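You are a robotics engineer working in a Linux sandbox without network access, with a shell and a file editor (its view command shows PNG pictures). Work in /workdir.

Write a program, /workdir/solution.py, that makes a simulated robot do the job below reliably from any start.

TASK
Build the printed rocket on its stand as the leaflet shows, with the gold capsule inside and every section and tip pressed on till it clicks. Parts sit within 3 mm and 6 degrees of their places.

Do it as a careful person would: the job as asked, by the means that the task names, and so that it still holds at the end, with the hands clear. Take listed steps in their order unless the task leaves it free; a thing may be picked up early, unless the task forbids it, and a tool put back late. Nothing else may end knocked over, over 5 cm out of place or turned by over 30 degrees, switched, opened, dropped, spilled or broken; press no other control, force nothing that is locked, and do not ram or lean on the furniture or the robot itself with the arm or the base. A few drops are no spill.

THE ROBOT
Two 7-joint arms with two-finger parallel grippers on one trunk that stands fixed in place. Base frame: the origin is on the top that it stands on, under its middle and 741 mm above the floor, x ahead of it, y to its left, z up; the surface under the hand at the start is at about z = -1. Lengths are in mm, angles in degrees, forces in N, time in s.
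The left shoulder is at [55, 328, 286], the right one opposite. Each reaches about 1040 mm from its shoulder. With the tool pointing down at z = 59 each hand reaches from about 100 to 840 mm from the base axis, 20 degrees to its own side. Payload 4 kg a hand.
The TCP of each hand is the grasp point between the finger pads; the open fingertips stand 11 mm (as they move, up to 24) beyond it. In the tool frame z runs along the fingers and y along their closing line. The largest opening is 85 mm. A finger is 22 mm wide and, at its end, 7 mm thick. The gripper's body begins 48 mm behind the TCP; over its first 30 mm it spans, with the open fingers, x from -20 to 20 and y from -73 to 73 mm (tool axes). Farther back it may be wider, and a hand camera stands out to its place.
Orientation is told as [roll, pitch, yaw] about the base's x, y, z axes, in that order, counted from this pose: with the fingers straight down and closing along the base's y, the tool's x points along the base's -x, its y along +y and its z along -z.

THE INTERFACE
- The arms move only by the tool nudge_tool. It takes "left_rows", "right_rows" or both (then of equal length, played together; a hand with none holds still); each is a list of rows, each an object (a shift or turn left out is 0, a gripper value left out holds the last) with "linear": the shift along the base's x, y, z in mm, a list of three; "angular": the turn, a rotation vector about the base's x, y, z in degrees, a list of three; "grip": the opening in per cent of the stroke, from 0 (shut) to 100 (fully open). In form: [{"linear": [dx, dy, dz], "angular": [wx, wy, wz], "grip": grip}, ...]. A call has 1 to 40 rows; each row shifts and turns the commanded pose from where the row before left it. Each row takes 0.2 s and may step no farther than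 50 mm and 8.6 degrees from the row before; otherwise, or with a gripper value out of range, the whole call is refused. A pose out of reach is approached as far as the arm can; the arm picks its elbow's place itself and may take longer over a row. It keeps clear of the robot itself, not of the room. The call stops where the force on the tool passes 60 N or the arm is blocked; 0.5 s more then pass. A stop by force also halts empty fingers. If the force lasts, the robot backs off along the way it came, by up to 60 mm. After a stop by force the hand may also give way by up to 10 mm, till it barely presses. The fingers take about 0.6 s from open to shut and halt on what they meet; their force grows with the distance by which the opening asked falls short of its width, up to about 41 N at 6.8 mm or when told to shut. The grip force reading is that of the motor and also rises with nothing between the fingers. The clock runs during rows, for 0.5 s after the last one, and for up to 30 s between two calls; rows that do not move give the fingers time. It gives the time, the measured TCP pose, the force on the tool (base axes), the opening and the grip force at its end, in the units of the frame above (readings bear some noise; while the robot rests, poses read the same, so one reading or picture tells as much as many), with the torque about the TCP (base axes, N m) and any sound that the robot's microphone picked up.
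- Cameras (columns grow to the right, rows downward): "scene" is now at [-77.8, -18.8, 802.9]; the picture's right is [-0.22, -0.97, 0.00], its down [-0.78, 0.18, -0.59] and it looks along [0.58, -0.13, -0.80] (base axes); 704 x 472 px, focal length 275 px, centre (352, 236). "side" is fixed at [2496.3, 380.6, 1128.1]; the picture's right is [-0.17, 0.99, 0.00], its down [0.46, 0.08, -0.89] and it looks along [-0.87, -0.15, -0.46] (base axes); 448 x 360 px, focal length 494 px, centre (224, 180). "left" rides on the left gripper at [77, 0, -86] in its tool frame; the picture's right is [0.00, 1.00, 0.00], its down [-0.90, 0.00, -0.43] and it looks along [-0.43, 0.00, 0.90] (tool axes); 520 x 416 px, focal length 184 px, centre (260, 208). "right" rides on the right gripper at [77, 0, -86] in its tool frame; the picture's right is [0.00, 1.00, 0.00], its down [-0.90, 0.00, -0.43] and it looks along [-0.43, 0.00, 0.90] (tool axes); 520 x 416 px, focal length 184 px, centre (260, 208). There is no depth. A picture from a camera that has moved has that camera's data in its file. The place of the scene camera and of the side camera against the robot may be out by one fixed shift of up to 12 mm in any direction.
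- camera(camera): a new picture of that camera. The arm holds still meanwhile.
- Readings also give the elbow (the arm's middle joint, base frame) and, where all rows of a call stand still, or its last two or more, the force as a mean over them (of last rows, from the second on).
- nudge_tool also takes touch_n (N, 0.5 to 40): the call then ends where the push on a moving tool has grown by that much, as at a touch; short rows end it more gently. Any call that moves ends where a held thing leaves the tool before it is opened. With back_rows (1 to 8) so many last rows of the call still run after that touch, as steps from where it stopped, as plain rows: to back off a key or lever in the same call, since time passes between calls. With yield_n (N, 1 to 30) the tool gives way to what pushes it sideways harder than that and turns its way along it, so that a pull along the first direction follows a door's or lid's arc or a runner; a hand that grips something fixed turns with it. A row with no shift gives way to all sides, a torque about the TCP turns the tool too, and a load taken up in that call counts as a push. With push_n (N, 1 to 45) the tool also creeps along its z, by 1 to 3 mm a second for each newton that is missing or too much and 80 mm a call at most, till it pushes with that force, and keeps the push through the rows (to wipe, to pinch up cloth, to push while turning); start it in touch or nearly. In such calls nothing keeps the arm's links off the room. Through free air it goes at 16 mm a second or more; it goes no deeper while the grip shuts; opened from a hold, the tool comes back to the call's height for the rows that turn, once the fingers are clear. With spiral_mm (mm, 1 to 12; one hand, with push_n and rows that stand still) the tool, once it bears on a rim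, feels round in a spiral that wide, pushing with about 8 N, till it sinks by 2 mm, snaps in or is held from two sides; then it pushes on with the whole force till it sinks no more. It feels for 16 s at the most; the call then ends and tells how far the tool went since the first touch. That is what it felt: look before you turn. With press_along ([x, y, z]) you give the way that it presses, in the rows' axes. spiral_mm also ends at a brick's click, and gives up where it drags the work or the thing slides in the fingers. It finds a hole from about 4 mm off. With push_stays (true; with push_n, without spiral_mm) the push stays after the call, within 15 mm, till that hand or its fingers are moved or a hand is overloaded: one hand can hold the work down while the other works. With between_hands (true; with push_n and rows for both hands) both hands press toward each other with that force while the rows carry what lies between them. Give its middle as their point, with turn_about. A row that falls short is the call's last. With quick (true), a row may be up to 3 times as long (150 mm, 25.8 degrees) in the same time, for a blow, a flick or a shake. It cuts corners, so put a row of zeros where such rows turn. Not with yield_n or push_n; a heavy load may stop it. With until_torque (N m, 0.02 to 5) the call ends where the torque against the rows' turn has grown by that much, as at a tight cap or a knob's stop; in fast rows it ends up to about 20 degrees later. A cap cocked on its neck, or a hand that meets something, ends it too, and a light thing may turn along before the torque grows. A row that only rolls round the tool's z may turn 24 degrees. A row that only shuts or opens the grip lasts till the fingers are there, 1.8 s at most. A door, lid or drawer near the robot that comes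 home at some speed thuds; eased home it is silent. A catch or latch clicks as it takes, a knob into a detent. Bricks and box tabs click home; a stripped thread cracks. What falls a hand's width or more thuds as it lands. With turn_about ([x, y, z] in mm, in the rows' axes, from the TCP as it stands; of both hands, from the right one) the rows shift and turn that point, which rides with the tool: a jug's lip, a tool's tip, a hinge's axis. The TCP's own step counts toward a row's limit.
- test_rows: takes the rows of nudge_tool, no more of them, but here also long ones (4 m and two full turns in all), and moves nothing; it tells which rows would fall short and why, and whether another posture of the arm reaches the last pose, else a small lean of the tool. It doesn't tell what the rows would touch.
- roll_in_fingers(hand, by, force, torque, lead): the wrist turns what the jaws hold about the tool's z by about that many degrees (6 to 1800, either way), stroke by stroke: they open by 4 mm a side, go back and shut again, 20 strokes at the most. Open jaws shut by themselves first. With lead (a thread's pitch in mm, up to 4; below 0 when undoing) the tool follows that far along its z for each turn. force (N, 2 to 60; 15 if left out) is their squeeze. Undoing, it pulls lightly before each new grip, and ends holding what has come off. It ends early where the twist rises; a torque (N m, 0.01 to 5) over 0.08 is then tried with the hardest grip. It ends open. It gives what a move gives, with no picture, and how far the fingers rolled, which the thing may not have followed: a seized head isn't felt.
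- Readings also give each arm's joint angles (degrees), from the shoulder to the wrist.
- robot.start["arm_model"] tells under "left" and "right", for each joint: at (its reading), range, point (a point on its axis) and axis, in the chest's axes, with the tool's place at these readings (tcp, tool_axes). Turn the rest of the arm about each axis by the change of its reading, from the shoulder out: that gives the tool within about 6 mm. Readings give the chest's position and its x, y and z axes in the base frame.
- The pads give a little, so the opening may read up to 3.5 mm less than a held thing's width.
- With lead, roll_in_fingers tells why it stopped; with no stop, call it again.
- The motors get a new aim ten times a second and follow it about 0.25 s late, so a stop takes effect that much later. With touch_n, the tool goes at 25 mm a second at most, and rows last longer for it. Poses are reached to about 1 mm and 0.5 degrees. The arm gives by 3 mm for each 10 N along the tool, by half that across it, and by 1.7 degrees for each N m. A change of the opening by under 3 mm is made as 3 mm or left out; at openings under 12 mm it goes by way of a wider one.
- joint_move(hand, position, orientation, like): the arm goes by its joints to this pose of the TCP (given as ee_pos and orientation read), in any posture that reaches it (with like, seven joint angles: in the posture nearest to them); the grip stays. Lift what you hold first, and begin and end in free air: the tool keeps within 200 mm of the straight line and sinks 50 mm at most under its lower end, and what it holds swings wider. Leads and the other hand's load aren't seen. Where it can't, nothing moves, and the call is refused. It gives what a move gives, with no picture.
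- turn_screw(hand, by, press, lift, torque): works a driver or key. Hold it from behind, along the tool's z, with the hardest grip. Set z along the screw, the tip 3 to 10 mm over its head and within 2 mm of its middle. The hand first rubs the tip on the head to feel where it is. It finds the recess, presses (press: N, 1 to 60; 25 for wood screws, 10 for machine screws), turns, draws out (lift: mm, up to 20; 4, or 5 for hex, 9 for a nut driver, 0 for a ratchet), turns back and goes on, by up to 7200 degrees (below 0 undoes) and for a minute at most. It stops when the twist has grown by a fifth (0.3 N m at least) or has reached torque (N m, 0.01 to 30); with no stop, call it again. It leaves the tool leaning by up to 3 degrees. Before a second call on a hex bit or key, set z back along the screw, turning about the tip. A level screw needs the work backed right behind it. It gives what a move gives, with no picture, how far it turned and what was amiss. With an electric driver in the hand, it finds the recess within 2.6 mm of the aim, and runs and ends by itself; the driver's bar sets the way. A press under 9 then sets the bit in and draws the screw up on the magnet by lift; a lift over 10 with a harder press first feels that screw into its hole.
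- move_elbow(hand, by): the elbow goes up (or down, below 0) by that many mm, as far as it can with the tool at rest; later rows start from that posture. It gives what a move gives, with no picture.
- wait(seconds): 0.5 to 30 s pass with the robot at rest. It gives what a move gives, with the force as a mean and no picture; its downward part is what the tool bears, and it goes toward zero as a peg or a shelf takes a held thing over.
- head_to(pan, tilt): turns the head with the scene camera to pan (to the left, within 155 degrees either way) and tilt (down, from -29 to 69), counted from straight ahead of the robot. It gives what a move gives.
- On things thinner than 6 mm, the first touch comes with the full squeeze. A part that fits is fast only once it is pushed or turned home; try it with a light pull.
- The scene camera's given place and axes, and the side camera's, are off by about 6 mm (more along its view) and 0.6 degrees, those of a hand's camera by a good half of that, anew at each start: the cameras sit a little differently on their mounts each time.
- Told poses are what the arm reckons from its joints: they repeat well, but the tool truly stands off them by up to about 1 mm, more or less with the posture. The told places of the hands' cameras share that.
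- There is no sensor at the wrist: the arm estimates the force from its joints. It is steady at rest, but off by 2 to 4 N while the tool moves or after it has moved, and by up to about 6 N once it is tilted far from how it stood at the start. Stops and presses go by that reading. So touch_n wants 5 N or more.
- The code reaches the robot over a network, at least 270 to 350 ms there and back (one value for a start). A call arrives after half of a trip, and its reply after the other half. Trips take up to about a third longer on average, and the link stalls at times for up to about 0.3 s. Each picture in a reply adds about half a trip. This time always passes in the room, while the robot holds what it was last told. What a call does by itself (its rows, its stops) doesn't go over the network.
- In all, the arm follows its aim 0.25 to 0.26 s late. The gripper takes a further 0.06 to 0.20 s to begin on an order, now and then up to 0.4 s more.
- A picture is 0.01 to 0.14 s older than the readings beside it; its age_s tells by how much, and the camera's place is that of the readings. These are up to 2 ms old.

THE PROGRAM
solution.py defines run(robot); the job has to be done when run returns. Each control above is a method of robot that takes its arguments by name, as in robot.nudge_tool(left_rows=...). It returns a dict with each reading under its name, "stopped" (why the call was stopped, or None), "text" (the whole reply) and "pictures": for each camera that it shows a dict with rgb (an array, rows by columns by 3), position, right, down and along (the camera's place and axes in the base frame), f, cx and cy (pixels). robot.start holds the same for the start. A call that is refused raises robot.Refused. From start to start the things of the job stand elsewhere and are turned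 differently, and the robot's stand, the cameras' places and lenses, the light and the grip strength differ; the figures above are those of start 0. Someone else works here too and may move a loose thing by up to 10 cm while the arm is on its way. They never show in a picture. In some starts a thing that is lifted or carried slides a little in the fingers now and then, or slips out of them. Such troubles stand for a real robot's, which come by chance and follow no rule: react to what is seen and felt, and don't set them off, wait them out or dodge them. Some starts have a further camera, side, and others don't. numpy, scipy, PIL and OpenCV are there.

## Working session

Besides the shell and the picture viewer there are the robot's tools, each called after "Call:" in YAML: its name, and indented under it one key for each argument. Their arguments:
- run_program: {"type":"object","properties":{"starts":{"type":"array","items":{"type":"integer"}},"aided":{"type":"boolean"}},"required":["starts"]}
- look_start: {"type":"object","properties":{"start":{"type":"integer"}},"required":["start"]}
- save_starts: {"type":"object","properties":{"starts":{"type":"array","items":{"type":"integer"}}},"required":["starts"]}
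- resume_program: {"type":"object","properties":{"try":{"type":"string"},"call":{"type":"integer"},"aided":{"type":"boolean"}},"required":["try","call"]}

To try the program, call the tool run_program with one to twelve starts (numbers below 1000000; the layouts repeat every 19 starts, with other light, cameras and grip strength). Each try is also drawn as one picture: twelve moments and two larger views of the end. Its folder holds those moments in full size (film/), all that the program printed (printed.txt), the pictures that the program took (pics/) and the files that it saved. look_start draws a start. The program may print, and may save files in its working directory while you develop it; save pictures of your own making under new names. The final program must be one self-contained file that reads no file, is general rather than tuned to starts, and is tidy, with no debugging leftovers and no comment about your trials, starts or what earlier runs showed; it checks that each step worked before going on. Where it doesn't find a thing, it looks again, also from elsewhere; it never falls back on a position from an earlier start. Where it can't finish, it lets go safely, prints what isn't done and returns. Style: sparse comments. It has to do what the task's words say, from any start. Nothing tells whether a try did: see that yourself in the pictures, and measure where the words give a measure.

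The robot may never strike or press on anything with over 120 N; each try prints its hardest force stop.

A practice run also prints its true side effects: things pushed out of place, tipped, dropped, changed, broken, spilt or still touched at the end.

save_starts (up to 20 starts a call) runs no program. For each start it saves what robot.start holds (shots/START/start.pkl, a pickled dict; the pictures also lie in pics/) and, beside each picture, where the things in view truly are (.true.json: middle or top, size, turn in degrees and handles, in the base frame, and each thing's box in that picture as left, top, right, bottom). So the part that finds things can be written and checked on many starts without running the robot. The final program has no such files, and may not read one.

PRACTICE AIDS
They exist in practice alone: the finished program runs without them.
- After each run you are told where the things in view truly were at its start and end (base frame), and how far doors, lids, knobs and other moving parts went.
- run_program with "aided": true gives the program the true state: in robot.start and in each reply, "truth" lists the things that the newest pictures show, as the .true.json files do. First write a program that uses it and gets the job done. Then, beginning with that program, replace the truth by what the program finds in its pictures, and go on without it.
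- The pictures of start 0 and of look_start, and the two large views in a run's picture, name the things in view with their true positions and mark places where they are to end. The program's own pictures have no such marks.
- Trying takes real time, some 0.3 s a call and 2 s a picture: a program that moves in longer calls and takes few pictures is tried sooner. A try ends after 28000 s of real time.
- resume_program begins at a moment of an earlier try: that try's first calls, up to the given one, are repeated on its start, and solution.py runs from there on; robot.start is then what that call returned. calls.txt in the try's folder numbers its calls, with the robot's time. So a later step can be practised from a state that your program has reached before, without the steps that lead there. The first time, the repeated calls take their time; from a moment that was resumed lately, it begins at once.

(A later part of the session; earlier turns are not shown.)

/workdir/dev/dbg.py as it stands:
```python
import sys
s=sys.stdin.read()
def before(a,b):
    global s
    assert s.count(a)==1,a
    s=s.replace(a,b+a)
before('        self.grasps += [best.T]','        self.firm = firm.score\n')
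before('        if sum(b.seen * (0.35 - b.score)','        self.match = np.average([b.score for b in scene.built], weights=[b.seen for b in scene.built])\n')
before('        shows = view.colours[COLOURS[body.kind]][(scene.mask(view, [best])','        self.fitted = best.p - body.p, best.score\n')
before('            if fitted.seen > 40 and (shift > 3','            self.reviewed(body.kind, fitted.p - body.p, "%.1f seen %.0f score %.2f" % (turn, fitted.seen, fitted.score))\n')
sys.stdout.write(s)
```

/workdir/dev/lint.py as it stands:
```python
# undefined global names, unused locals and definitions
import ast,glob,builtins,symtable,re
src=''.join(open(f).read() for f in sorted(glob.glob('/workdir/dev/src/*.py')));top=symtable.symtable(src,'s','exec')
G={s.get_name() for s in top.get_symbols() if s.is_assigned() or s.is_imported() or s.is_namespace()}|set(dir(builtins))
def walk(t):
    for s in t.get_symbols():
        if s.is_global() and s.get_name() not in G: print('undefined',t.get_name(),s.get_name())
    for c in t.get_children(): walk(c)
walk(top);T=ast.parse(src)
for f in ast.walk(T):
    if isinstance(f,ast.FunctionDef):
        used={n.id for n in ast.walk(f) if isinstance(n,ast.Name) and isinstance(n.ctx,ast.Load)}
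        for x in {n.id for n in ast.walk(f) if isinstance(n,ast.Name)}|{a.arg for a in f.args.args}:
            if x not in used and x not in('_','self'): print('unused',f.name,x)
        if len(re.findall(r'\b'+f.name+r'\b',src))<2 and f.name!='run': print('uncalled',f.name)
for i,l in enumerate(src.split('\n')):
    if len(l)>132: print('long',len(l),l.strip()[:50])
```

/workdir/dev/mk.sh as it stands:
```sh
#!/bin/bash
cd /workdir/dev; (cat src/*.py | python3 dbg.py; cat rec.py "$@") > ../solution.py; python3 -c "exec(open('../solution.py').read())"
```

```bash
cd /workdir/dev/src; cat e_arm.py f_space.py i_plan.py; ls /workdir/runs | tail -12
```

```text
# ---------------------------------------------------------------- kinematics

class Arm:
    """One arm's kinematics, taken back to all joints at zero from the robot's own model of it."""

    SWIVELS = np.arange(-75.0, 76, 15)

    def __init__(self, model, chest):
        points = np.vstack([model["point"], model["tcp"]]) + chest
        axes, tool = unit(model["axis"]), np.array(model["tool_axes"]).T
        for i in range(6, -1, -1):
            R = rot(axes[i], -model["at"][i])
            points[i + 1:] = points[i] + (points[i + 1:] - points[i]) @ R.T
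            axes[i + 1:], tool = axes[i + 1:] @ R.T, R @ tool
        self.points, self.axes, self.zero = points, np.round(axes), np.round(tool)
        self.limits = np.array(model["range"])
        self.shoulder = np.array([*points[0, :2], points[1, 2]])
        self.lengths = np.diff(points[1::2, 2])

    def chain(self, q):
        """The joints' places followed by the TCP, the joints' axes and the tool's axes."""
        R = np.broadcast_to(np.eye(3), q.shape[:-1] + (3, 3))
        points, axes = [np.broadcast_to(self.points[0], q.shape[:-1] + (3,))], []
        for i in range(7):
            R = R @ rot(self.axes[i], q[..., i])
            axes.append(R @ self.axes[i])
            points.append(points[-1] + R @ (self.points[i + 1] - self.points[i]))
        return np.stack(points, -2), np.stack(axes, -2), R @ self.zero

    def tool(self, q):
        points, _, R = self.chain(q)
        return pose(points[7], R)

    def postures(self, T):
        """Joint angles near those that reach T, for several places of the elbow and all four branches."""
        upper, lower, wrist = self.lengths
        v = T[:3, 3] - wrist * T[:3, 2] - self.shoulder
        d, n = norm(v), unit(v)
        if not upper - lower < d < upper + lower:
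            return np.zeros((0, 7))
        bend = np.arccos((d * d - upper ** 2 - lower ** 2) / (2 * upper * lower))
        a = (d * d + upper ** 2 - lower ** 2) / (2 * d)
        elbow = a * n + np.sqrt(upper ** 2 - a * a) * rot(n, self.SWIVELS) @ unit(Z - n * n[2])
        z = elbow / upper
        x = ((v - elbow) / lower - np.cos(bend) * z) / np.sin(bend)
        first = np.stack([x, np.cross(z, x), z], -1)
        last = np.swapaxes(first @ rot(Y, np.degrees(bend)), 1, 2) @ T[:3, :3] @ self.zero.T

        def angles(M, s):
            return np.stack([np.arctan2(s * M[:, 1, 2], s * M[:, 0, 2]), s * np.arccos(np.clip(M[:, 2, 2], -1, 1)),
                             np.arctan2(s * M[:, 2, 1], -s * M[:, 2, 0])], 1)

        q = [np.hstack([angles(first, s), np.full((len(z), 1), bend), angles(last, t)]) for s in (1, -1) for t in (1, -1)]
        return np.degrees(np.vstack(q)) * self.axes.sum(1)

    def solve(self, q, T):
        """The posture next to q that reaches T, or None."""
        for _ in range(20):
            points, axes, R = self.chain(q)
            miss = np.concatenate([T[:3, 3] - points[7], 5 * to_rotvec(T[:3, :3] @ R.T)])
            if norm(miss) < 0.05:
                return q
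            J = np.hstack([np.radians(np.cross(axes, points[7] - points[:7])), 5 * axes]).T
            step = J.T @ np.linalg.solve(J @ J.T + 0.02 * np.eye(6), miss)
            q = q + step / max(1, abs(step).max() / 12)
        return None

    def margin(self, q):
        """Degrees left before a joint's limit, or before the elbow comes too near straight."""
        return np.minimum(np.minimum(q - self.limits[:, 0], self.limits[:, 1] - q).min(-1), q[..., 3] - 14)


# ---------------------------------------------------------------- free space

def disc(x, y, r, z=0.0):
    return ring(1, 0)[0] * r + (x, y, z)


def surface(blocks, spacing):
    points = []
    for block in blocks:
        hull = ConvexHull(block)
        for corners in hull.points[hull.simplices]:
            n = int(norm(corners - np.roll(corners, 1, 0)).max() / spacing) + 1
            points += [corners] + [np.array([(i, j, n - i - j) for i in range(n + 1) for j in range(n + 1 - i)]) @ corners / n]
    points = np.vstack(points)
    return points[np.unique(np.round(points / (0.7 * spacing)), axis=0, return_index=True)[1]]


@functools.lru_cache(None)
def hand_points(opening):
    """Points on the fingers and on the rest of the hand, with its camera, in the tool frame."""
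    palm, pad, link, other_pad, other_link = gripper(opening).pieces
    rest = [palm, link, other_link, box((38, 96), (-22, 22), (-125, -70)), box((-57, -38), (-25, 25), (-118, -72)),
            box((0, 92), (-47, 47), (-178, -132))]
    return np.vstack([pad, other_pad, surface([pad, other_pad], 5)]), np.vstack([*rest, surface(rest, 16)])


@functools.lru_cache(None)
def skins(shape):
    return [np.vstack([piece, surface([piece], max(3, shape.radius / 25))]) for piece in shape.pieces]


class Space:
    """Heights of what stands on the table, widened by four margins, inside an outline that keeps off the walls.

    Shelves may hang over the side of the table that lies beyond the line wall_side (a direction and a distance).
    """

    CORNER, SIZE, MARGINS, CEILING = np.array([-300, -800]), 1600, (1, 2, 7, 18), 718

    def __init__(self, floor, solids, outline, wall_side):
        self.floor, self.maps, terraces = floor, np.full((4, self.SIZE, self.SIZE), floor, np.float32), []
        for solid in solids:
            z, cells = solid[:, 2], np.int32((solid[:, :2] - self.CORNER)[:, ::-1] * 16)
            levels = np.linspace(z.min(), z.max(), int(np.clip(np.ptp(z) / 5, 1, 28)) + 1)
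            terraces += [(top, cv2.convexHull(cells[z >= low])) for low, top in zip(levels, levels[1:]) if top > floor]
        for top, hull in sorted(terraces, key=lambda t: t[0]):
            for heights, margin in zip(self.maps, self.MARGINS):
                cv2.fillConvexPoly(heights, hull, float(top), shift=4)
                cv2.polylines(heights, [hull], True, float(top), 2 * margin - 1, shift=4)
        self.outline, self.wall_side = ConvexHull(outline[:, :2]).equations, wall_side

    def height(self, points, level):
        i = np.clip(np.rint(points[..., :2] - self.CORNER).astype(int), 0, self.SIZE - 1)
        return self.maps[level, i[..., 0], i[..., 1]]

    def above(self, points, level):
        return (points[..., 2] - self.height(points, level)).min(-1)

    def headroom(self, points):
        """Height to spare for travel, which passes over any loose part wherever it may have been put."""
        return np.minimum(self.above(points, 3) - 10, points[..., 2].min(-1) - self.floor - 84)

    def within(self, points):
        below = self.CEILING - points[..., 2]
        overhead = np.clip(self.wall_side[1] - points @ self.wall_side[0], below, below + 90)
        return np.minimum(-(points[..., :2] @ self.outline[:, :2].T + self.outline[:, 2]).max(-1), overhead).min(-1)


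# ---------------------------------------------------------------- planning grasps

Hold = collections.namedtuple("Hold", "axes width contact cost")
Transfer = collections.namedtuple("Transfer", "cost hand grasp width opening source target over_source over_target")


def holds(kind, scale, seating):
    """Ways to hold a part: the tool's axes in the part's frame, the width and the points that the pads may bear on."""
    shape, top = SHAPES[kind], FLANKS[kind][0]
    if kind == "fin":
        face = lattice(range(12, 46, 4), [0], range(1, 43, 2))
        face = face[face[:, 2] < 60 - 0.9 * face[:, 0]]
        sides = [(rot(Z, a), 4, face, 0) for a in (0, 180)]
        sides += [(rot(Z, a), 46.5, lattice([23.25], range(-3, 4), range(1, 20)), 20) for a in (90, 270) if not seating]
    else:
        line = lattice([0], [0], np.arange(0.5, top))
        sides = [(rot(Z, a), 2 * shape.high[0], line, 0) for a in ((22.5, 45, 67.5) if kind == "tail" else (0,))]
        if not seating and kind != "tip":
            sides += [(rot(X, a), shape.high[2], ring(3, shape.middle[2])[0], 25) for a in (90, -90)]
    for R, width, contact, cost in sides:
        for lean in [0] if abs(R[2, 2]) < 0.5 and kind != "tail" else np.arange(-180, 180, 5 if kind == "tip" else 7.5):
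            yield Hold(R @ tool_axes(0, lean), width * scale, contact * scale, cost)


def place_pads(kind, hold, scale, opening, planes, seating):
    """Grasps that keep the pads above the planes (normal, height), with their costs; most contact first."""
    R, end = hold.axes, fingertip(hold.width)
    contact = hold.contact @ R
    origins = lattice(np.arange(-10, np.ptp(contact[:, 0]) + 10.1) + contact[:, 0].min(), [contact[:, 1].mean()],
                      np.arange(0, np.ptp(contact[:, 2]) + 10, 0.5) + contact[:, 2].min() - end)
    pads = np.vstack([gripper(round(w)).pieces[i] for w in (hold.width, opening) for i in (1, 3)])
    if kind == "fin" and hold.width < 10:
        planes = [*planes, (X, 11.5 * scale), (Z, 15 * scale)]
    elif kind == "capsule" and seating:
        planes = [*planes, (Z, 10 * scale)]
    for normal, height in planes:
        origins = origins[origins @ R.T @ normal + (pads @ R.T @ normal).min() >= height]
    origins = origins[(SHAPES[kind].corners @ R[:, 2]).min() * scale - origins[:, 2] > -42]

    def depth(points):
        q = points - origins[:, None]
        return np.minimum(11 - abs(q[..., 0]), np.minimum(end - q[..., 2], q[..., 2] - end + 30))

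    if seating and kind != "fin":
        free = lattice(np.array([-0.13, 0, 0.13]) * SHAPES[kind].high[0], [0], FLANKS[kind][1] * scale - np.arange(0, 20, 2))
        origins = origins[depth(free @ rot(Z, heading(R[:, 1]) - 90).T @ R).max(1, initial=-1) <= 0]
    inside = np.clip(depth(contact), 0, 7) / 7
    cover = inside.sum(1) * (0.5 if kind == "fin" and hold.width < 10 else 1)
    centre = inside @ contact / np.maximum(inside.sum(1), 1e-6)[:, None] - origins
    cost = 60 / np.clip(cover, 0.01, 17) + 0.05 * abs(centre[:, 0]) + 0.02 * (end - centre[:, 2])
    left = cover > 1.5
    while left.any():
        best = np.where(left, cost, np.inf).argmin()
        yield pose(R @ origins[best], R), cost[best]
        left &= norm(origins - origins[best]) > 3.5


def slant(R, most=62):
    """What it costs to work with the tool's axes R: leaning, and above all closing off the level."""
    lean, roll = np.degrees(np.arccos(np.clip(-R[2, 2], -1, 1))), np.degrees(np.arcsin(min(1, abs(R[2, 1]))))
    return 0.012 * lean ** 2 + 0.2 * lean + roll if lean < most and roll < 31 else np.inf


def copies(kind, T):
    """The poses in which the part looks the same."""
    return [T @ turned(Z, spin) for spin in range(0, 360, {"fin": 360, "tail": 90}.get(kind, 15))]


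class Planner:
    """Chooses the hand, the grasp and the postures that take a part from where it is to where it goes."""

    def __init__(self, rig, space, scale, handicaps, least_lift):
        self.rig, self.space, self.scale, self.handicaps, self.least_lift = rig, space, scale, handicaps, least_lift
        self.rated = {}

    def load(self, kind, grasp):
        return apply(inv(grasp), SHAPES[kind].corners[::3 if kind != "fin" else 1] * self.scale)

    def fits(self, T, opening, leeway=0):
        """Whether the hand has room at T; with leeway it may come closer to things than a plan should take it."""
        fingers, rest = (apply(T, points) for points in hand_points(round(opening)))
        return (self.space.above(fingers, 1 - leeway) > 0.3 - leeway and self.space.above(rest, 2 - leeway) > 3 - 2 * leeway
                and self.space.within(rest) > -10 * leeway)

    def rate(self, hand, T, opening, load, leeway):
        """The cost of coming straight down to the tool pose T, and the posture to start that from."""
        key = hand, round(opening), len(load), leeway, *np.round(T[:3] * (30, 30, 30, 1)).ravel()
        if key not in self.rated:
            self.rated[key] = np.inf, None
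            if self.fits(T, opening, leeway):
                space = self.space
                fingers, rest = (apply(T, points) for points in hand_points(round(opening)))
                everything = np.vstack([fingers, rest, apply(T, load)])
                lift = max(5 - space.headroom(everything), 30 - space.above(everything, 3), self.least_lift)
                cost, q = self.rig.posture(hand, T, space, lift, leeway)
                tight = 8 * (space.above(fingers, 2) < 0) + 3 * (space.above(fingers, 3) < 0)
                sight = apply(T, np.linspace(self.rig.mounts[hand][:3, 3], load.mean(0) if len(load) else 24 * Z, 30))
                repeats = sum(norm(((T - t) * (50, 50, 50, 1)).ravel()) < 35 for t in self.rig.tried)
                cost += 25 * (space.above(sight, 0) < -15) + 8 * repeats ** 2
                self.rated[key] = cost + tight + np.clip(12 - space.above(rest, 3), 0, 12), q
        return self.rated[key]

    def best(self, hand, options, opening, load=np.zeros((0, 3)), limit=np.inf, leeway=0):
        """The cheapest of the options (cost, tool pose): its whole cost, its pose and the posture over it."""
        found = limit, None, None
        for extra, T in sorted(options, key=lambda option: option[0]):
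            if extra < found[0]:
                cost, q = self.rate(hand, T, opening, load, leeway)
                found = min(found, (extra + cost, T, q), key=lambda f: f[0])
        return found

    def transfer(self, body, targets, seating, enough=0.0, leeway=0):
        """The best transfer, or the first that costs less than enough; leeway lets the fingers into tight places."""
        kind, ways = body.kind, []
        sources, targets = copies(kind, body.T), [copy for T in targets for copy in copies(kind, T)]
        for hold in holds(kind, self.scale, seating):
            places = [(slant(R), T) for T in targets for R in [T[:3, :3] @ hold.axes] if R[2, 2] < -0.47 and abs(R[2, 1]) < 0.1]
            picks = collections.defaultdict(list)
            for T in sources if places else ():
                if slant(T[:3, :3] @ hold.axes) < np.inf:
                    picks[tuple(np.round(T[2, :3], 1))].append((slant(T[:3, :3] @ hold.axes), T))
            ways += [(hold.cost + group[0][0] + places[0][0], hold, group, places) for group in picks.values()]
        best = None
        for least, hold, picks, places in sorted(ways, key=lambda way: way[0]):
            if best and best.cost < max(least + 8, enough):
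                break
            opening = min(85, max(20, hold.width + 12 - 6 * leeway + 20 * abs(picks[0][1][2, :3] @ hold.axes[:, 1])))
            start, end, gap = picks[0][1][2], places[0][1][2], 0.3 if kind == "fin" else 1.8
            planes = [(start[:3], (SHAPES[kind].corners @ start[:3]).min() * self.scale + gap),
                      (end[:3], self.space.floor - end[3] + gap)][:2 - seating]
            grasps = itertools.islice(place_pads(kind, hold, self.scale, opening, planes, seating), 1 + 14 * leeway)
            for (grasp, cost), hand in itertools.product(grasps, self.handicaps):
                spent, load = cost + hold.cost + self.handicaps[hand], self.load(kind, grasp)
                limit = (best.cost if best else np.inf) - spent
                first, G, over_source = self.best(hand, [(c, T @ grasp) for c, T in picks], opening, load,
                                                  limit - places[0][0], leeway)
                if G is not None:
                    then, W, over_target = self.best(hand, [(c, T @ grasp) for c, T in places], hold.width + 10, load,
                                                     limit - first)
                    if W is not None:
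                        best = Transfer(spent + first + then, hand, grasp, hold.width, opening, G, W, over_source, over_target)
        return best
041_start45
041_start46
041_start47
041_start48
043_start1000
043_start1001
043_start1003
043_start1004
043_start1009
043_start1012
043_start1014
043_start1016
```

```bash
cd /workdir/dev; python3 lint.py 2>&1 | tail -5; ./mk.sh tr.py; wc -l ../solution.py
```

```text
2126 ../solution.py
```

Call:
run_program:
  starts: [49,50,51,52,53,54,55,56,57,58]
  aided: true

```text
start 49: the program ran to its end; ended at 1131 s after 574 calls; force stops 0; side effects: none; picture: runs/044_start49/film.png
truly, at the start (base frame, mm): rocket stand middle [582.0, -20.0, 13.0], turned -71.0 degrees; tail section middle [217.0, -191.0, 23.0], turned 174.0 degrees; fin middle [295.0, -66.0, 20.0], turned -8.0 degrees; fin middle [301.0, -26.0, 20.0], turned -8.0 degrees; fin middle [306.0, 13.0, 20.0], turned -8.0 degrees; fin middle [312.0, 52.0, 20.0], turned -8.0 degrees; capsule middle [757.0, -287.0, 6.0], turned 19.0 degrees; booster middle [765.0, -143.0, 28.0], turned -141.0 degrees; booster middle [837.0, -145.0, 28.0], turned 34.0 degrees; collar middle [338.0, -265.0, 5.0], turned 152.0 degrees; tank section middle [496.0, -191.0, 16.0], turned -130.0 degrees; band middle [700.0, -100.0, 5.0], turned 94.0 degrees; cabin section middle [581.0, -199.0, 11.0], turned 121.0 degrees; nose cone middle [746.0, 11.0, 15.0], turned -175.0 degrees; booster tip middle [129.0, 21.0, 4.0], turned 116.0 degrees; booster tip middle [375.0, 80.0, 4.0], turned -121.0 degrees
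truly, at the end (base frame, mm): rocket stand middle [582.0, -19.0, 13.0], turned -71.0 degrees; tail section middle [583.0, -19.0, 45.0], turned 109.0 degrees; fin middle [617.0, -7.0, 43.0], turned 19.0 degrees; fin middle [549.0, -30.0, 43.0], turned -161.0 degrees; fin middle [571.0, 15.0, 43.0], turned 109.0 degrees; fin middle [595.0, -53.0, 43.0], turned -71.0 degrees; booster middle [549.0, -3.0, 50.0], turned 178.0 degrees; booster middle [617.0, -35.0, 50.0], turned 145.0 degrees; collar middle [583.0, -19.0, 76.0], turned 172.0 degrees; tank section middle [583.0, -19.0, 100.0], turned -127.0 degrees; band middle [583.0, -19.0, 124.0], turned 84.0 degrees; cabin section middle [583.0, -19.0, 143.0], turned 155.0 degrees; nose cone middle [583.0, -19.0, 180.0], turned 51.0 degrees; booster tip middle [617.0, -35.0, 90.0], turned -119.0 degrees; booster tip middle [549.0, -3.0, 90.0], turned 150.0 degrees; leaflet middle [592.0, 220.0, 130.0], turned -10.0 degrees
The rocket is built.

start 50: the program ran to its end; ended at 1078 s after 529 calls; force stops 0; side effects: none; picture: runs/044_start50/film.png
truly, at the start (base frame, mm): rocket stand middle [385.0, -104.0, 17.0], turned 80.0 degrees; tail section middle [63.0, 203.0, 27.0], turned -82.0 degrees; fin middle [239.0, -101.0, 24.0], turned -5.0 degrees; fin middle [242.0, -63.0, 24.0], turned -5.0 degrees; fin middle [245.0, -26.0, 24.0], turned -5.0 degrees; fin middle [248.0, 11.0, 24.0], turned -5.0 degrees; capsule middle [346.0, 22.0, 10.0], turned -132.0 degrees; booster middle [646.0, -112.0, 33.0], turned -51.0 degrees; booster middle [733.0, 27.0, 33.0], turned -36.0 degrees; collar middle [402.0, 21.0, 8.0], turned -168.0 degrees; tank section middle [285.0, -274.0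, 20.0], turned -133.0 degrees; band middle [702.0, -273.0, 8.0], turned -134.0 degrees; cabin section middle [445.0, -254.0, 15.0], turned -101.0 degrees; nose cone middle [583.0, 32.0, 19.0], turned 69.0 degrees; booster tip middle [305.0, 68.0, 7.0], turned -82.0 degrees; booster tip middle [231.0, 72.0, 7.0], turned -160.0 degrees
truly, at the end (base frame, mm): rocket stand middle [385.0, -104.0, 17.0], turned 80.0 degrees; tail section middle [385.0, -104.0, 50.0], turned 170.0 degrees; fin middle [392.0, -67.0, 49.0], turned 80.0 degrees; fin middle [423.0, -111.0, 49.0], turned -10.0 degrees; fin middle [379.0, -142.0, 49.0], turned -100.0 degrees; fin middle [348.0, -98.0, 49.0], turned 170.0 degrees; booster middle [408.0, -137.0, 56.0], turned 150.0 degrees; booster middle [362.0, -72.0, 56.0], turned -60.0 degrees; collar middle [385.0, -104.0, 83.0], turned 168.0 degrees; tank section middle [385.0, -104.0, 108.0], turned -37.0 degrees; band middle [385.0, -104.0, 134.0], turned -69.0 degrees; cabin section middle [385.0, -104.0, 154.0], turned -96.0 degrees; nose cone middle [385.0, -104.0, 193.0], turned 19.0 degrees; booster tip middle [362.0, -72.0, 98.0], turned 160.0 degrees; booster tip middle [408.0, -137.0, 98.0], turned -25.0 degrees; leaflet middle [496.0, 236.0, 126.0], turned 5.0 degrees
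The rocket is built.

start 51: the program ran to its end; ended at 1041 s after 512 calls; force stops 0; side effects: none; picture: runs/044_start51/film.png
truly, at the start (base frame, mm): rocket stand middle [571.0, -224.0, 20.0], turned 29.0 degrees; tail section middle [369.0, -221.0, 31.0], turned -158.0 degrees; fin middle [271.0, -92.0, 27.0], turned -28.0 degrees; fin middle [288.0, -60.0, 27.0], turned -28.0 degrees; fin middle [306.0, -28.0, 27.0], turned -28.0 degrees; fin middle [323.0, 5.0, 27.0], turned -28.0 degrees; capsule middle [714.0, -144.0, 13.0], turned -95.0 degrees; booster middle [525.0, 75.0, 36.0], turned -105.0 degrees; booster middle [731.0, 17.0, 36.0], turned 112.0 degrees; collar middle [421.0, 22.0, 11.0], turned 138.0 degrees; tank section middle [953.0, -128.0, 23.0], turned 44.0 degrees; band middle [740.0, -49.0, 11.0], turned 166.0 degrees; cabin section middle [910.0, -20.0, 18.0], turned 176.0 degrees; nose cone middle [597.0, -83.0, 22.0], turned -24.0 degrees; booster tip middle [606.0, 13.0, 10.0], turned 94.0 degrees; booster tip middle [405.0, -82.0, 10.0], turned 132.0 degrees
truly, at the end (base frame, mm): rocket stand middle [571.0, -224.0, 20.0], turned 29.0 degrees; tail section middle [571.0, -224.0, 54.0], turned 119.0 degrees; fin middle [590.0, -258.0, 52.0], turned -61.0 degrees; fin middle [605.0, -205.0, 52.0], turned 29.0 degrees; fin middle [553.0, -190.0, 52.0], turned 119.0 degrees; fin middle [538.0, -243.0, 52.0], turned -151.0 degrees; capsule middle [572.0, -224.0, 183.0], turned -65.0 degrees; booster middle [582.0, -185.0, 60.0], turned 150.0 degrees; booster middle [560.0, -263.0, 60.0], turned 157.0 degrees; collar middle [571.0, -224.0, 87.0], turned 77.0 degrees; tank section middle [571.0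, -224.0, 113.0], turned 103.0 degrees; band middle [571.0, -224.0, 140.0], turned 119.0 degrees; cabin section middle [571.0, -224.0, 160.0], turned 70.0 degrees; nose cone middle [571.0, -224.0, 200.0], turned 14.0 degrees; booster tip middle [582.0, -185.0, 103.0], turned 129.0 degrees; booster tip middle [560.0, -263.0, 103.0], turned -102.0 degrees
The rocket is built.

start 52: the program ran to its end; ended at 1139 s after 560 calls; force stops 0; side effects: none; picture: runs/044_start52/film.png
truly, at the start (base frame, mm): rocket stand middle [370.0, -250.0, 14.0], turned 45.0 degrees; tail section middle [125.0, -85.0, 24.0], turned 173.0 degrees; fin middle [217.0, -104.0, 21.0], turned -11.0 degrees; fin middle [224.0, -65.0, 21.0], turned -11.0 degrees; fin middle [232.0, -27.0, 21.0], turned -11.0 degrees; fin middle [239.0, 12.0, 21.0], turned -11.0 degrees; capsule middle [600.0, -194.0, 7.0], turned 105.0 degrees; booster middle [724.0, -105.0, 30.0], turned -16.0 degrees; booster middle [561.0, 22.0, 30.0], turned -125.0 degrees; collar middle [505.0, -244.0, 6.0], turned -38.0 degrees; tank section middle [622.0, -306.0, 17.0], turned 39.0 degrees; band middle [413.0, 26.0, 6.0], turned -79.0 degrees; cabin section middle [643.0, -1.0, 12.0], turned -143.0 degrees; nose cone middle [498.0, -83.0, 16.0], turned -105.0 degrees; booster tip middle [307.0, 35.0, 5.0], turned 97.0 degrees; booster tip middle [82.0, -151.0, 5.0], turned 155.0 degrees
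truly, at the end (base frame, mm): rocket stand middle [370.0, -250.0, 14.0], turned 45.0 degrees; tail section middle [370.0, -250.0, 46.0], turned 135.0 degrees; fin middle [396.0, -224.0, 44.0], turned 45.0 degrees; fin middle [395.0, -276.0, 44.0], turned -45.0 degrees; fin middle [344.0, -224.0, 44.0], turned 135.0 degrees; fin middle [344.0, -276.0, 44.0], turned -135.0 degrees; booster middle [370.0, -288.0, 51.0], turned 28.0 degrees; booster middle [370.0, -212.0, 51.0], turned -169.0 degrees; collar middle [370.0, -250.0, 77.0], turned -54.0 degrees; tank section middle [370.0, -250.0, 102.0], turned 99.0 degrees; band middle [370.0, -250.0, 126.0], turned -94.0 degrees; cabin section middle [370.0, -250.0, 146.0], turned -153.0 degrees; nose cone middle [370.0, -250.0, 183.0], turned -136.0 degrees; booster tip middle [370.0, -212.0, 92.0], turned 48.0 degrees; booster tip middle [370.0, -288.0, 92.0], turned 78.0 degrees; leaflet middle [547.0, 204.0, 127.0], turned 4.0 degrees
The rocket is built.

start 53: the program ran to its end; ended at 1204 s after 591 calls; force stops 0; side effects: none; picture: runs/044_start53/film.png
truly, at the start (base frame, mm): rocket stand middle [244.0, 84.0, 13.0], turned -116.0 degrees; tail section middle [443.0, 204.0, 23.0], turned -166.0 degrees; fin middle [298.0, 297.0, 20.0], turned -96.0 degrees; fin middle [334.0, 293.0, 20.0], turned -96.0 degrees; fin middle [371.0, 290.0, 20.0], turned -96.0 degrees; fin middle [408.0, 286.0, 20.0], turned -96.0 degrees; capsule middle [344.0, -119.0, 5.0], turned 10.0 degrees; booster middle [429.0, -171.0, 29.0], turned -48.0 degrees; booster middle [203.0, -130.0, 29.0], turned -148.0 degrees; collar middle [289.0, 214.0, 4.0], turned -174.0 degrees; tank section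 middle [131.0, -169.0, 16.0], turned -22.0 degrees; band middle [124.0, -57.0, 4.0], turned 43.0 degrees; cabin section middle [358.0, -218.0, 10.0], turned 136.0 degrees; nose cone middle [378.0, 22.0, 14.0], turned -128.0 degrees; booster tip middle [185.0, 392.0, 2.0], turned -16.0 degrees; booster tip middle [405.0, 393.0, 2.0], turned 69.0 degrees
truly, at the end (base frame, mm): rocket stand middle [244.0, 83.0, 13.0], turned -116.0 degrees; tail section middle [244.0, 83.0, 47.0], turned 154.0 degrees; fin middle [280.0, 66.0, 45.0], turned -26.0 degrees; fin middle [228.0, 48.0, 45.0], turned -116.0 degrees; fin middle [209.0, 100.0, 45.0], turned 154.0 degrees; fin middle [261.0, 118.0, 45.0], turned 64.0 degrees; capsule middle [244.0, 83.0, 176.0], turned -15.0 degrees; booster middle [258.0, 45.0, 52.0], turned 1.0 degrees; booster middle [231.0, 122.0, 52.0], turned -99.0 degrees; collar middle [244.0, 83.0, 80.0], turned 161.0 degrees; tank section middle [244.0, 83.0, 107.0], turned -92.0 degrees; band middle [244.0, 83.0, 133.0], turned 63.0 degrees; cabin section middle [244.0, 83.0, 154.0], turned 81.0 degrees; nose cone middle [244.0, 83.0, 193.0], turned -73.0 degrees; booster tip middle [258.0, 45.0, 96.0], turned 54.0 degrees; booster tip middle [231.0, 122.0, 97.0], turned 46.0 degrees
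The rocket is built.

start 54: the program ran to its end; ended at 2251 s after 1057 calls; force stops 0; side effects: none; picture: runs/044_start54/film.png
truly, at the start (base frame, mm): rocket stand middle [252.0, -253.0, 9.0], turned -108.0 degrees; tail section middle [319.0, -43.0, 19.0], turned -11.0 degrees; fin middle [226.0, 55.0, 16.0], turned -66.0 degrees; fin middle [263.0, 71.0, 16.0], turned -66.0 degrees; fin middle [300.0, 88.0, 16.0], turned -66.0 degrees; fin middle [338.0, 104.0, 16.0], turned -66.0 degrees; capsule middle [235.0, -56.0, 2.0], turned 99.0 degrees; booster middle [451.0, -357.0, 25.0], turned 155.0 degrees; booster middle [331.0, -499.0, 25.0], turned -1.0 degrees; collar middle [375.0, 198.0, 1.0], turned -8.0 degrees; tank section middle [383.0, -282.0, 12.0], turned 179.0 degrees; band middle [341.0, -396.0, 1.0], turned -44.0 degrees; cabin section middle [434.0, -178.0, 7.0], turned 7.0 degrees; nose cone middle [151.0, -380.0, 11.0], turned -28.0 degrees; booster tip middle [433.0, 131.0, 0.0], turned 8.0 degrees; booster tip middle [385.0, -63.0, 0.0], turned 163.0 degrees
truly, at the end (base frame, mm): rocket stand middle [252.0, -254.0, 9.0], turned -108.0 degrees; tail section middle [252.0, -255.0, 41.0], turned -107.0 degrees; fin middle [218.0, -244.0, 39.0], turned 163.0 degrees; fin middle [241.0, -289.0, 39.0], turned -107.0 degrees; fin middle [263.0, -220.0, 39.0], turned 73.0 degrees; fin middle [287.0, -265.0, 39.0], turned -17.0 degrees; booster middle [286.0, -237.0, 36.0], turned 82.0 degrees; booster middle [219.0, -271.0, 36.0], turned -76.0 degrees; collar middle [252.0, -255.0, 72.0], turned -12.0 degrees; tank section middle [252.0, -255.0, 97.0], turned 132.0 degrees; band middle [252.0,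 -255.0, 121.0], turned -31.0 degrees; cabin section middle [252.0, -255.0, 141.0], turned 6.0 degrees; nose cone middle [252.0, -255.0, 178.0], turned -4.0 degrees; booster tip middle [219.0, -271.0, 77.0], turned 120.0 degrees; booster tip middle [286.0, -237.0, 77.0], turned -101.0 degrees; fin holder middle [281.0, 80.0, -2.0], turned -66.0 degrees
Not sure: the tip seems 8.3 mm and 0 degrees off its place.
The rocket is built.

start 55: the program ran to its end; ended at 1168 s after 550 calls; force stops 0; side effects: none; picture: runs/044_start55/film.png
truly, at the start (base frame, mm): rocket stand middle [461.0, -160.0, 17.0], turned 108.0 degrees; tail section middle [538.0, -23.0, 26.0], turned 58.0 degrees; fin middle [325.0, -33.0, 23.0], turned 2.0 degrees; fin middle [324.0, 7.0, 23.0], turned 2.0 degrees; fin middle [322.0, 47.0, 23.0], turned 2.0 degrees; fin middle [320.0, 88.0, 23.0], turned 2.0 degrees; capsule middle [612.0, 94.0, 11.0], turned 19.0 degrees; booster middle [674.0, -130.0, 31.0], turned -38.0 degrees; booster middle [616.0, -125.0, 31.0], turned -76.0 degrees; collar middle [666.0, 26.0, 9.0], turned 163.0 degrees; tank section middle [488.0, 96.0, 20.0], turned -133.0 degrees; band middle [852.0, -62.0, 9.0], turned -78.0 degrees; cabin section middle [775.0, 96.0, 15.0], turned 28.0 degrees; nose cone middle [929.0, -43.0, 18.0], turned 69.0 degrees; booster tip middle [441.0, -39.0, 8.0], turned 111.0 degrees; booster tip middle [252.0, 21.0, 8.0], turned -26.0 degrees
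truly, at the end (base frame, mm): rocket stand middle [461.0, -160.0, 17.0], turned 108.0 degrees; tail section middle [462.0, -160.0, 47.0], turned 18.0 degrees; fin middle [494.0, -149.0, 45.0], turned 18.0 degrees; fin middle [472.0, -192.0, 45.0], turned -72.0 degrees; fin middle [429.0, -170.0, 45.0], turned -162.0 degrees; fin middle [451.0, -127.0, 45.0], turned 108.0 degrees; booster middle [430.0, -144.0, 52.0], turned -66.0 degrees; booster middle [493.0, -176.0, 52.0], turned -118.0 degrees; collar middle [462.0, -160.0, 76.0], turned 151.0 degrees; tank section middle [462.0, -160.0, 99.0], turned -131.0 degrees; band middle [462.0, -160.0, 122.0], turned 44.0 degrees; cabin section middle [462.0, -160.0, 140.0], turned 121.0 degrees; nose cone middle [462.0, -160.0, 174.0], turned 9.0 degrees; booster tip middle [493.0, -176.0, 90.0], turned -126.0 degrees; booster tip middle [430.0, -144.0, 90.0], turned 96.0 degrees; leaflet middle [563.0, 292.0, 132.0], turned 4.0 degrees
The rocket is built.

start 56: the program ran to its end; ended at 944 s after 489 calls; force stops 0; side effects: none; picture: runs/044_start56/film.png
truly, at the start (base frame, mm): rocket stand middle [534.0, -17.0, 13.0], turned 93.0 degrees; tail section middle [521.0, -252.0, 23.0], turned 13.0 degrees; fin middle [243.0, -110.0, 19.0], turned -22.0 degrees; fin middle [257.0, -77.0, 19.0], turned -22.0 degrees; fin middle [271.0, -43.0, 19.0], turned -22.0 degrees; fin middle [285.0, -10.0, 19.0], turned -22.0 degrees; capsule middle [662.0, -132.0, 5.0], turned 105.0 degrees; booster middle [710.0, -291.0, 28.0], turned -114.0 degrees; booster middle [559.0, -160.0, 28.0], turned 81.0 degrees; collar middle [409.0, -129.0, 4.0], turned 136.0 degrees; tank section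 middle [818.0, -66.0, 16.0], turned -162.0 degrees; band middle [640.0, -216.0, 4.0], turned -94.0 degrees; cabin section middle [659.0, -44.0, 10.0], turned 21.0 degrees; nose cone middle [405.0, -37.0, 14.0], turned 161.0 degrees; booster tip middle [361.0, -250.0, 3.0], turned 28.0 degrees; booster tip middle [317.0, 55.0, 3.0], turned -135.0 degrees
truly, at the end (base frame, mm): rocket stand middle [536.0, -16.0, 13.0], turned 93.0 degrees; tail section middle [536.0, -16.0, 45.0], turned 2.0 degrees; fin middle [534.0, 22.0, 44.0], turned 92.0 degrees; fin middle [574.0, -14.0, 44.0], turned 2.0 degrees; fin middle [498.0, -17.0, 44.0], turned -178.0 degrees; fin middle [537.0, -54.0, 44.0], turned -88.0 degrees; capsule middle [536.0, -16.0, 171.0], turned 122.0 degrees; booster middle [565.0, -43.0, 51.0], turned -21.0 degrees; booster middle [507.0, 11.0, 51.0], turned 128.0 degrees; collar middle [536.0, -16.0, 78.0], turned 109.0 degrees; tank section middle [536.0, -16.0, 104.0], turned 156.0 degrees; band middle [536.0, -16.0, 129.0], turned -63.0 degrees; cabin section middle [536.0, -16.0, 149.0], turned 54.0 degrees; nose cone middle [536.0, -16.0, 188.0], turned -164.0 degrees; booster tip middle [507.0, 11.0, 94.0], turned 141.0 degrees; booster tip middle [565.0, -43.0, 94.0], turned -46.0 degrees
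The rocket is built.

start 57: the program ran to its end; ended at 1092 s after 518 calls; force stops 0; side effects: none; picture: runs/044_start57/film.png
truly, at the start (base frame, mm): rocket stand middle [695.0, 85.0, 19.0], turned 10.0 degrees; tail section middle [522.0, -209.0, 30.0], turned -65.0 degrees; fin middle [230.0, -78.0, 27.0], turned -16.0 degrees; fin middle [240.0, -41.0, 27.0], turned -16.0 degrees; fin middle [251.0, -4.0, 27.0], turned -16.0 degrees; fin middle [261.0, 34.0, 27.0], turned -16.0 degrees; capsule middle [674.0, -162.0, 12.0], turned 90.0 degrees; booster middle [626.0, -226.0, 36.0], turned 107.0 degrees; booster middle [781.0, -78.0, 36.0], turned 169.0 degrees; collar middle [351.0, 100.0, 10.0], turned -167.0 degrees; tank section middle [599.0, -101.0, 23.0], turned 53.0 degrees; band middle [849.0, 145.0, 10.0], turned 7.0 degrees; cabin section middle [947.0, 133.0, 17.0], turned -56.0 degrees; nose cone middle [530.0, 30.0, 21.0], turned 5.0 degrees; booster tip middle [477.0, -127.0, 9.0], turned 41.0 degrees; booster tip middle [379.0, -140.0, 9.0], turned -89.0 degrees
truly, at the end (base frame, mm): rocket stand middle [695.0, 84.0, 19.0], turned 10.0 degrees; tail section middle [696.0, 84.0, 54.0], turned -170.0 degrees; fin middle [657.0, 77.0, 52.0], turned -170.0 degrees; fin middle [702.0, 45.0, 52.0], turned -80.0 degrees; fin middle [735.0, 91.0, 52.0], turned 10.0 degrees; fin middle [689.0, 123.0, 52.0], turned 100.0 degrees; booster middle [719.0, 118.0, 60.0], turned 118.0 degrees; booster middle [671.0, 50.0, 60.0], turned -150.0 degrees; collar middle [696.0, 84.0, 88.0], turned -158.0 degrees; tank section middle [696.0, 84.0, 115.0], turned 77.0 degrees; band middle [696.0, 84.0, 141.0], turned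 33.0 degrees; cabin section middle [696.0, 84.0, 163.0], turned -30.0 degrees; nose cone middle [696.0, 84.0, 203.0], turned 85.0 degrees; booster tip middle [719.0, 118.0, 104.0], turned -122.0 degrees; booster tip middle [671.0, 50.0, 104.0], turned -149.0 degrees; leaflet middle [473.0, 279.0, 135.0], turned 3.0 degrees
The rocket is built.

start 58: the program ran to its end; ended at 1132 s after 562 calls; force stops 0; side effects: none; picture: runs/044_start58/film.png
truly, at the start (base frame, mm): rocket stand middle [623.0, -13.0, 20.0], turned 2.0 degrees; tail section middle [496.0, 27.0, 31.0], turned -9.0 degrees; fin middle [459.0, -179.0, 27.0], turned 28.0 degrees; fin middle [442.0, -146.0, 27.0], turned 28.0 degrees; fin middle [425.0, -113.0, 27.0], turned 28.0 degrees; fin middle [408.0, -81.0, 27.0], turned 28.0 degrees; capsule middle [572.0, 94.0, 12.0], turned -132.0 degrees; booster middle [952.0, -16.0, 37.0], turned -133.0 degrees; booster middle [873.0, -53.0, 37.0], turned 55.0 degrees; collar middle [281.0, -3.0, 11.0], turned -49.0 degrees; tank section middle [754.0, 15.0, 23.0], turned -174.0 degrees; band middle [683.0, -199.0, 11.0], turned 66.0 degrees; cabin section middle [592.0, -123.0, 18.0], turned 57.0 degrees; nose cone middle [878.0, 67.0, 21.0], turned -128.0 degrees; booster tip middle [299.0, -167.0, 10.0], turned 141.0 degrees; booster tip middle [247.0, -67.0, 10.0], turned 118.0 degrees
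truly, at the end (base frame, mm): rocket stand middle [623.0, -13.0, 20.0], turned 3.0 degrees; tail section middle [624.0, -13.0, 54.0], turned 3.0 degrees; fin middle [663.0, -10.0, 53.0], turned 3.0 degrees; fin middle [584.0, -14.0, 53.0], turned -177.0 degrees; fin middle [625.0, -52.0, 53.0], turned -87.0 degrees; fin middle [622.0, 27.0, 53.0], turned 93.0 degrees; booster middle [595.0, -43.0, 60.0], turned -26.0 degrees; booster middle [652.0, 18.0, 60.0], turned 72.0 degrees; collar middle [624.0, -13.0, 89.0], turned -31.0 degrees; tank section middle [624.0, -13.0, 115.0], turned -157.0 degrees; band middle [624.0, -13.0, 142.0], turned 68.0 degrees; cabin section middle [624.0, -13.0, 163.0], turned 44.0 degrees; nose cone middle [624.0, -13.0, 203.0], turned 137.0 degrees; booster tip middle [652.0, 18.0, 105.0], turned -42.0 degrees; booster tip middle [595.0, -43.0, 105.0], turned -99.0 degrees; leaflet middle [553.0, 284.0, 134.0], turned -13.0 degrees
The rocket is built.
```

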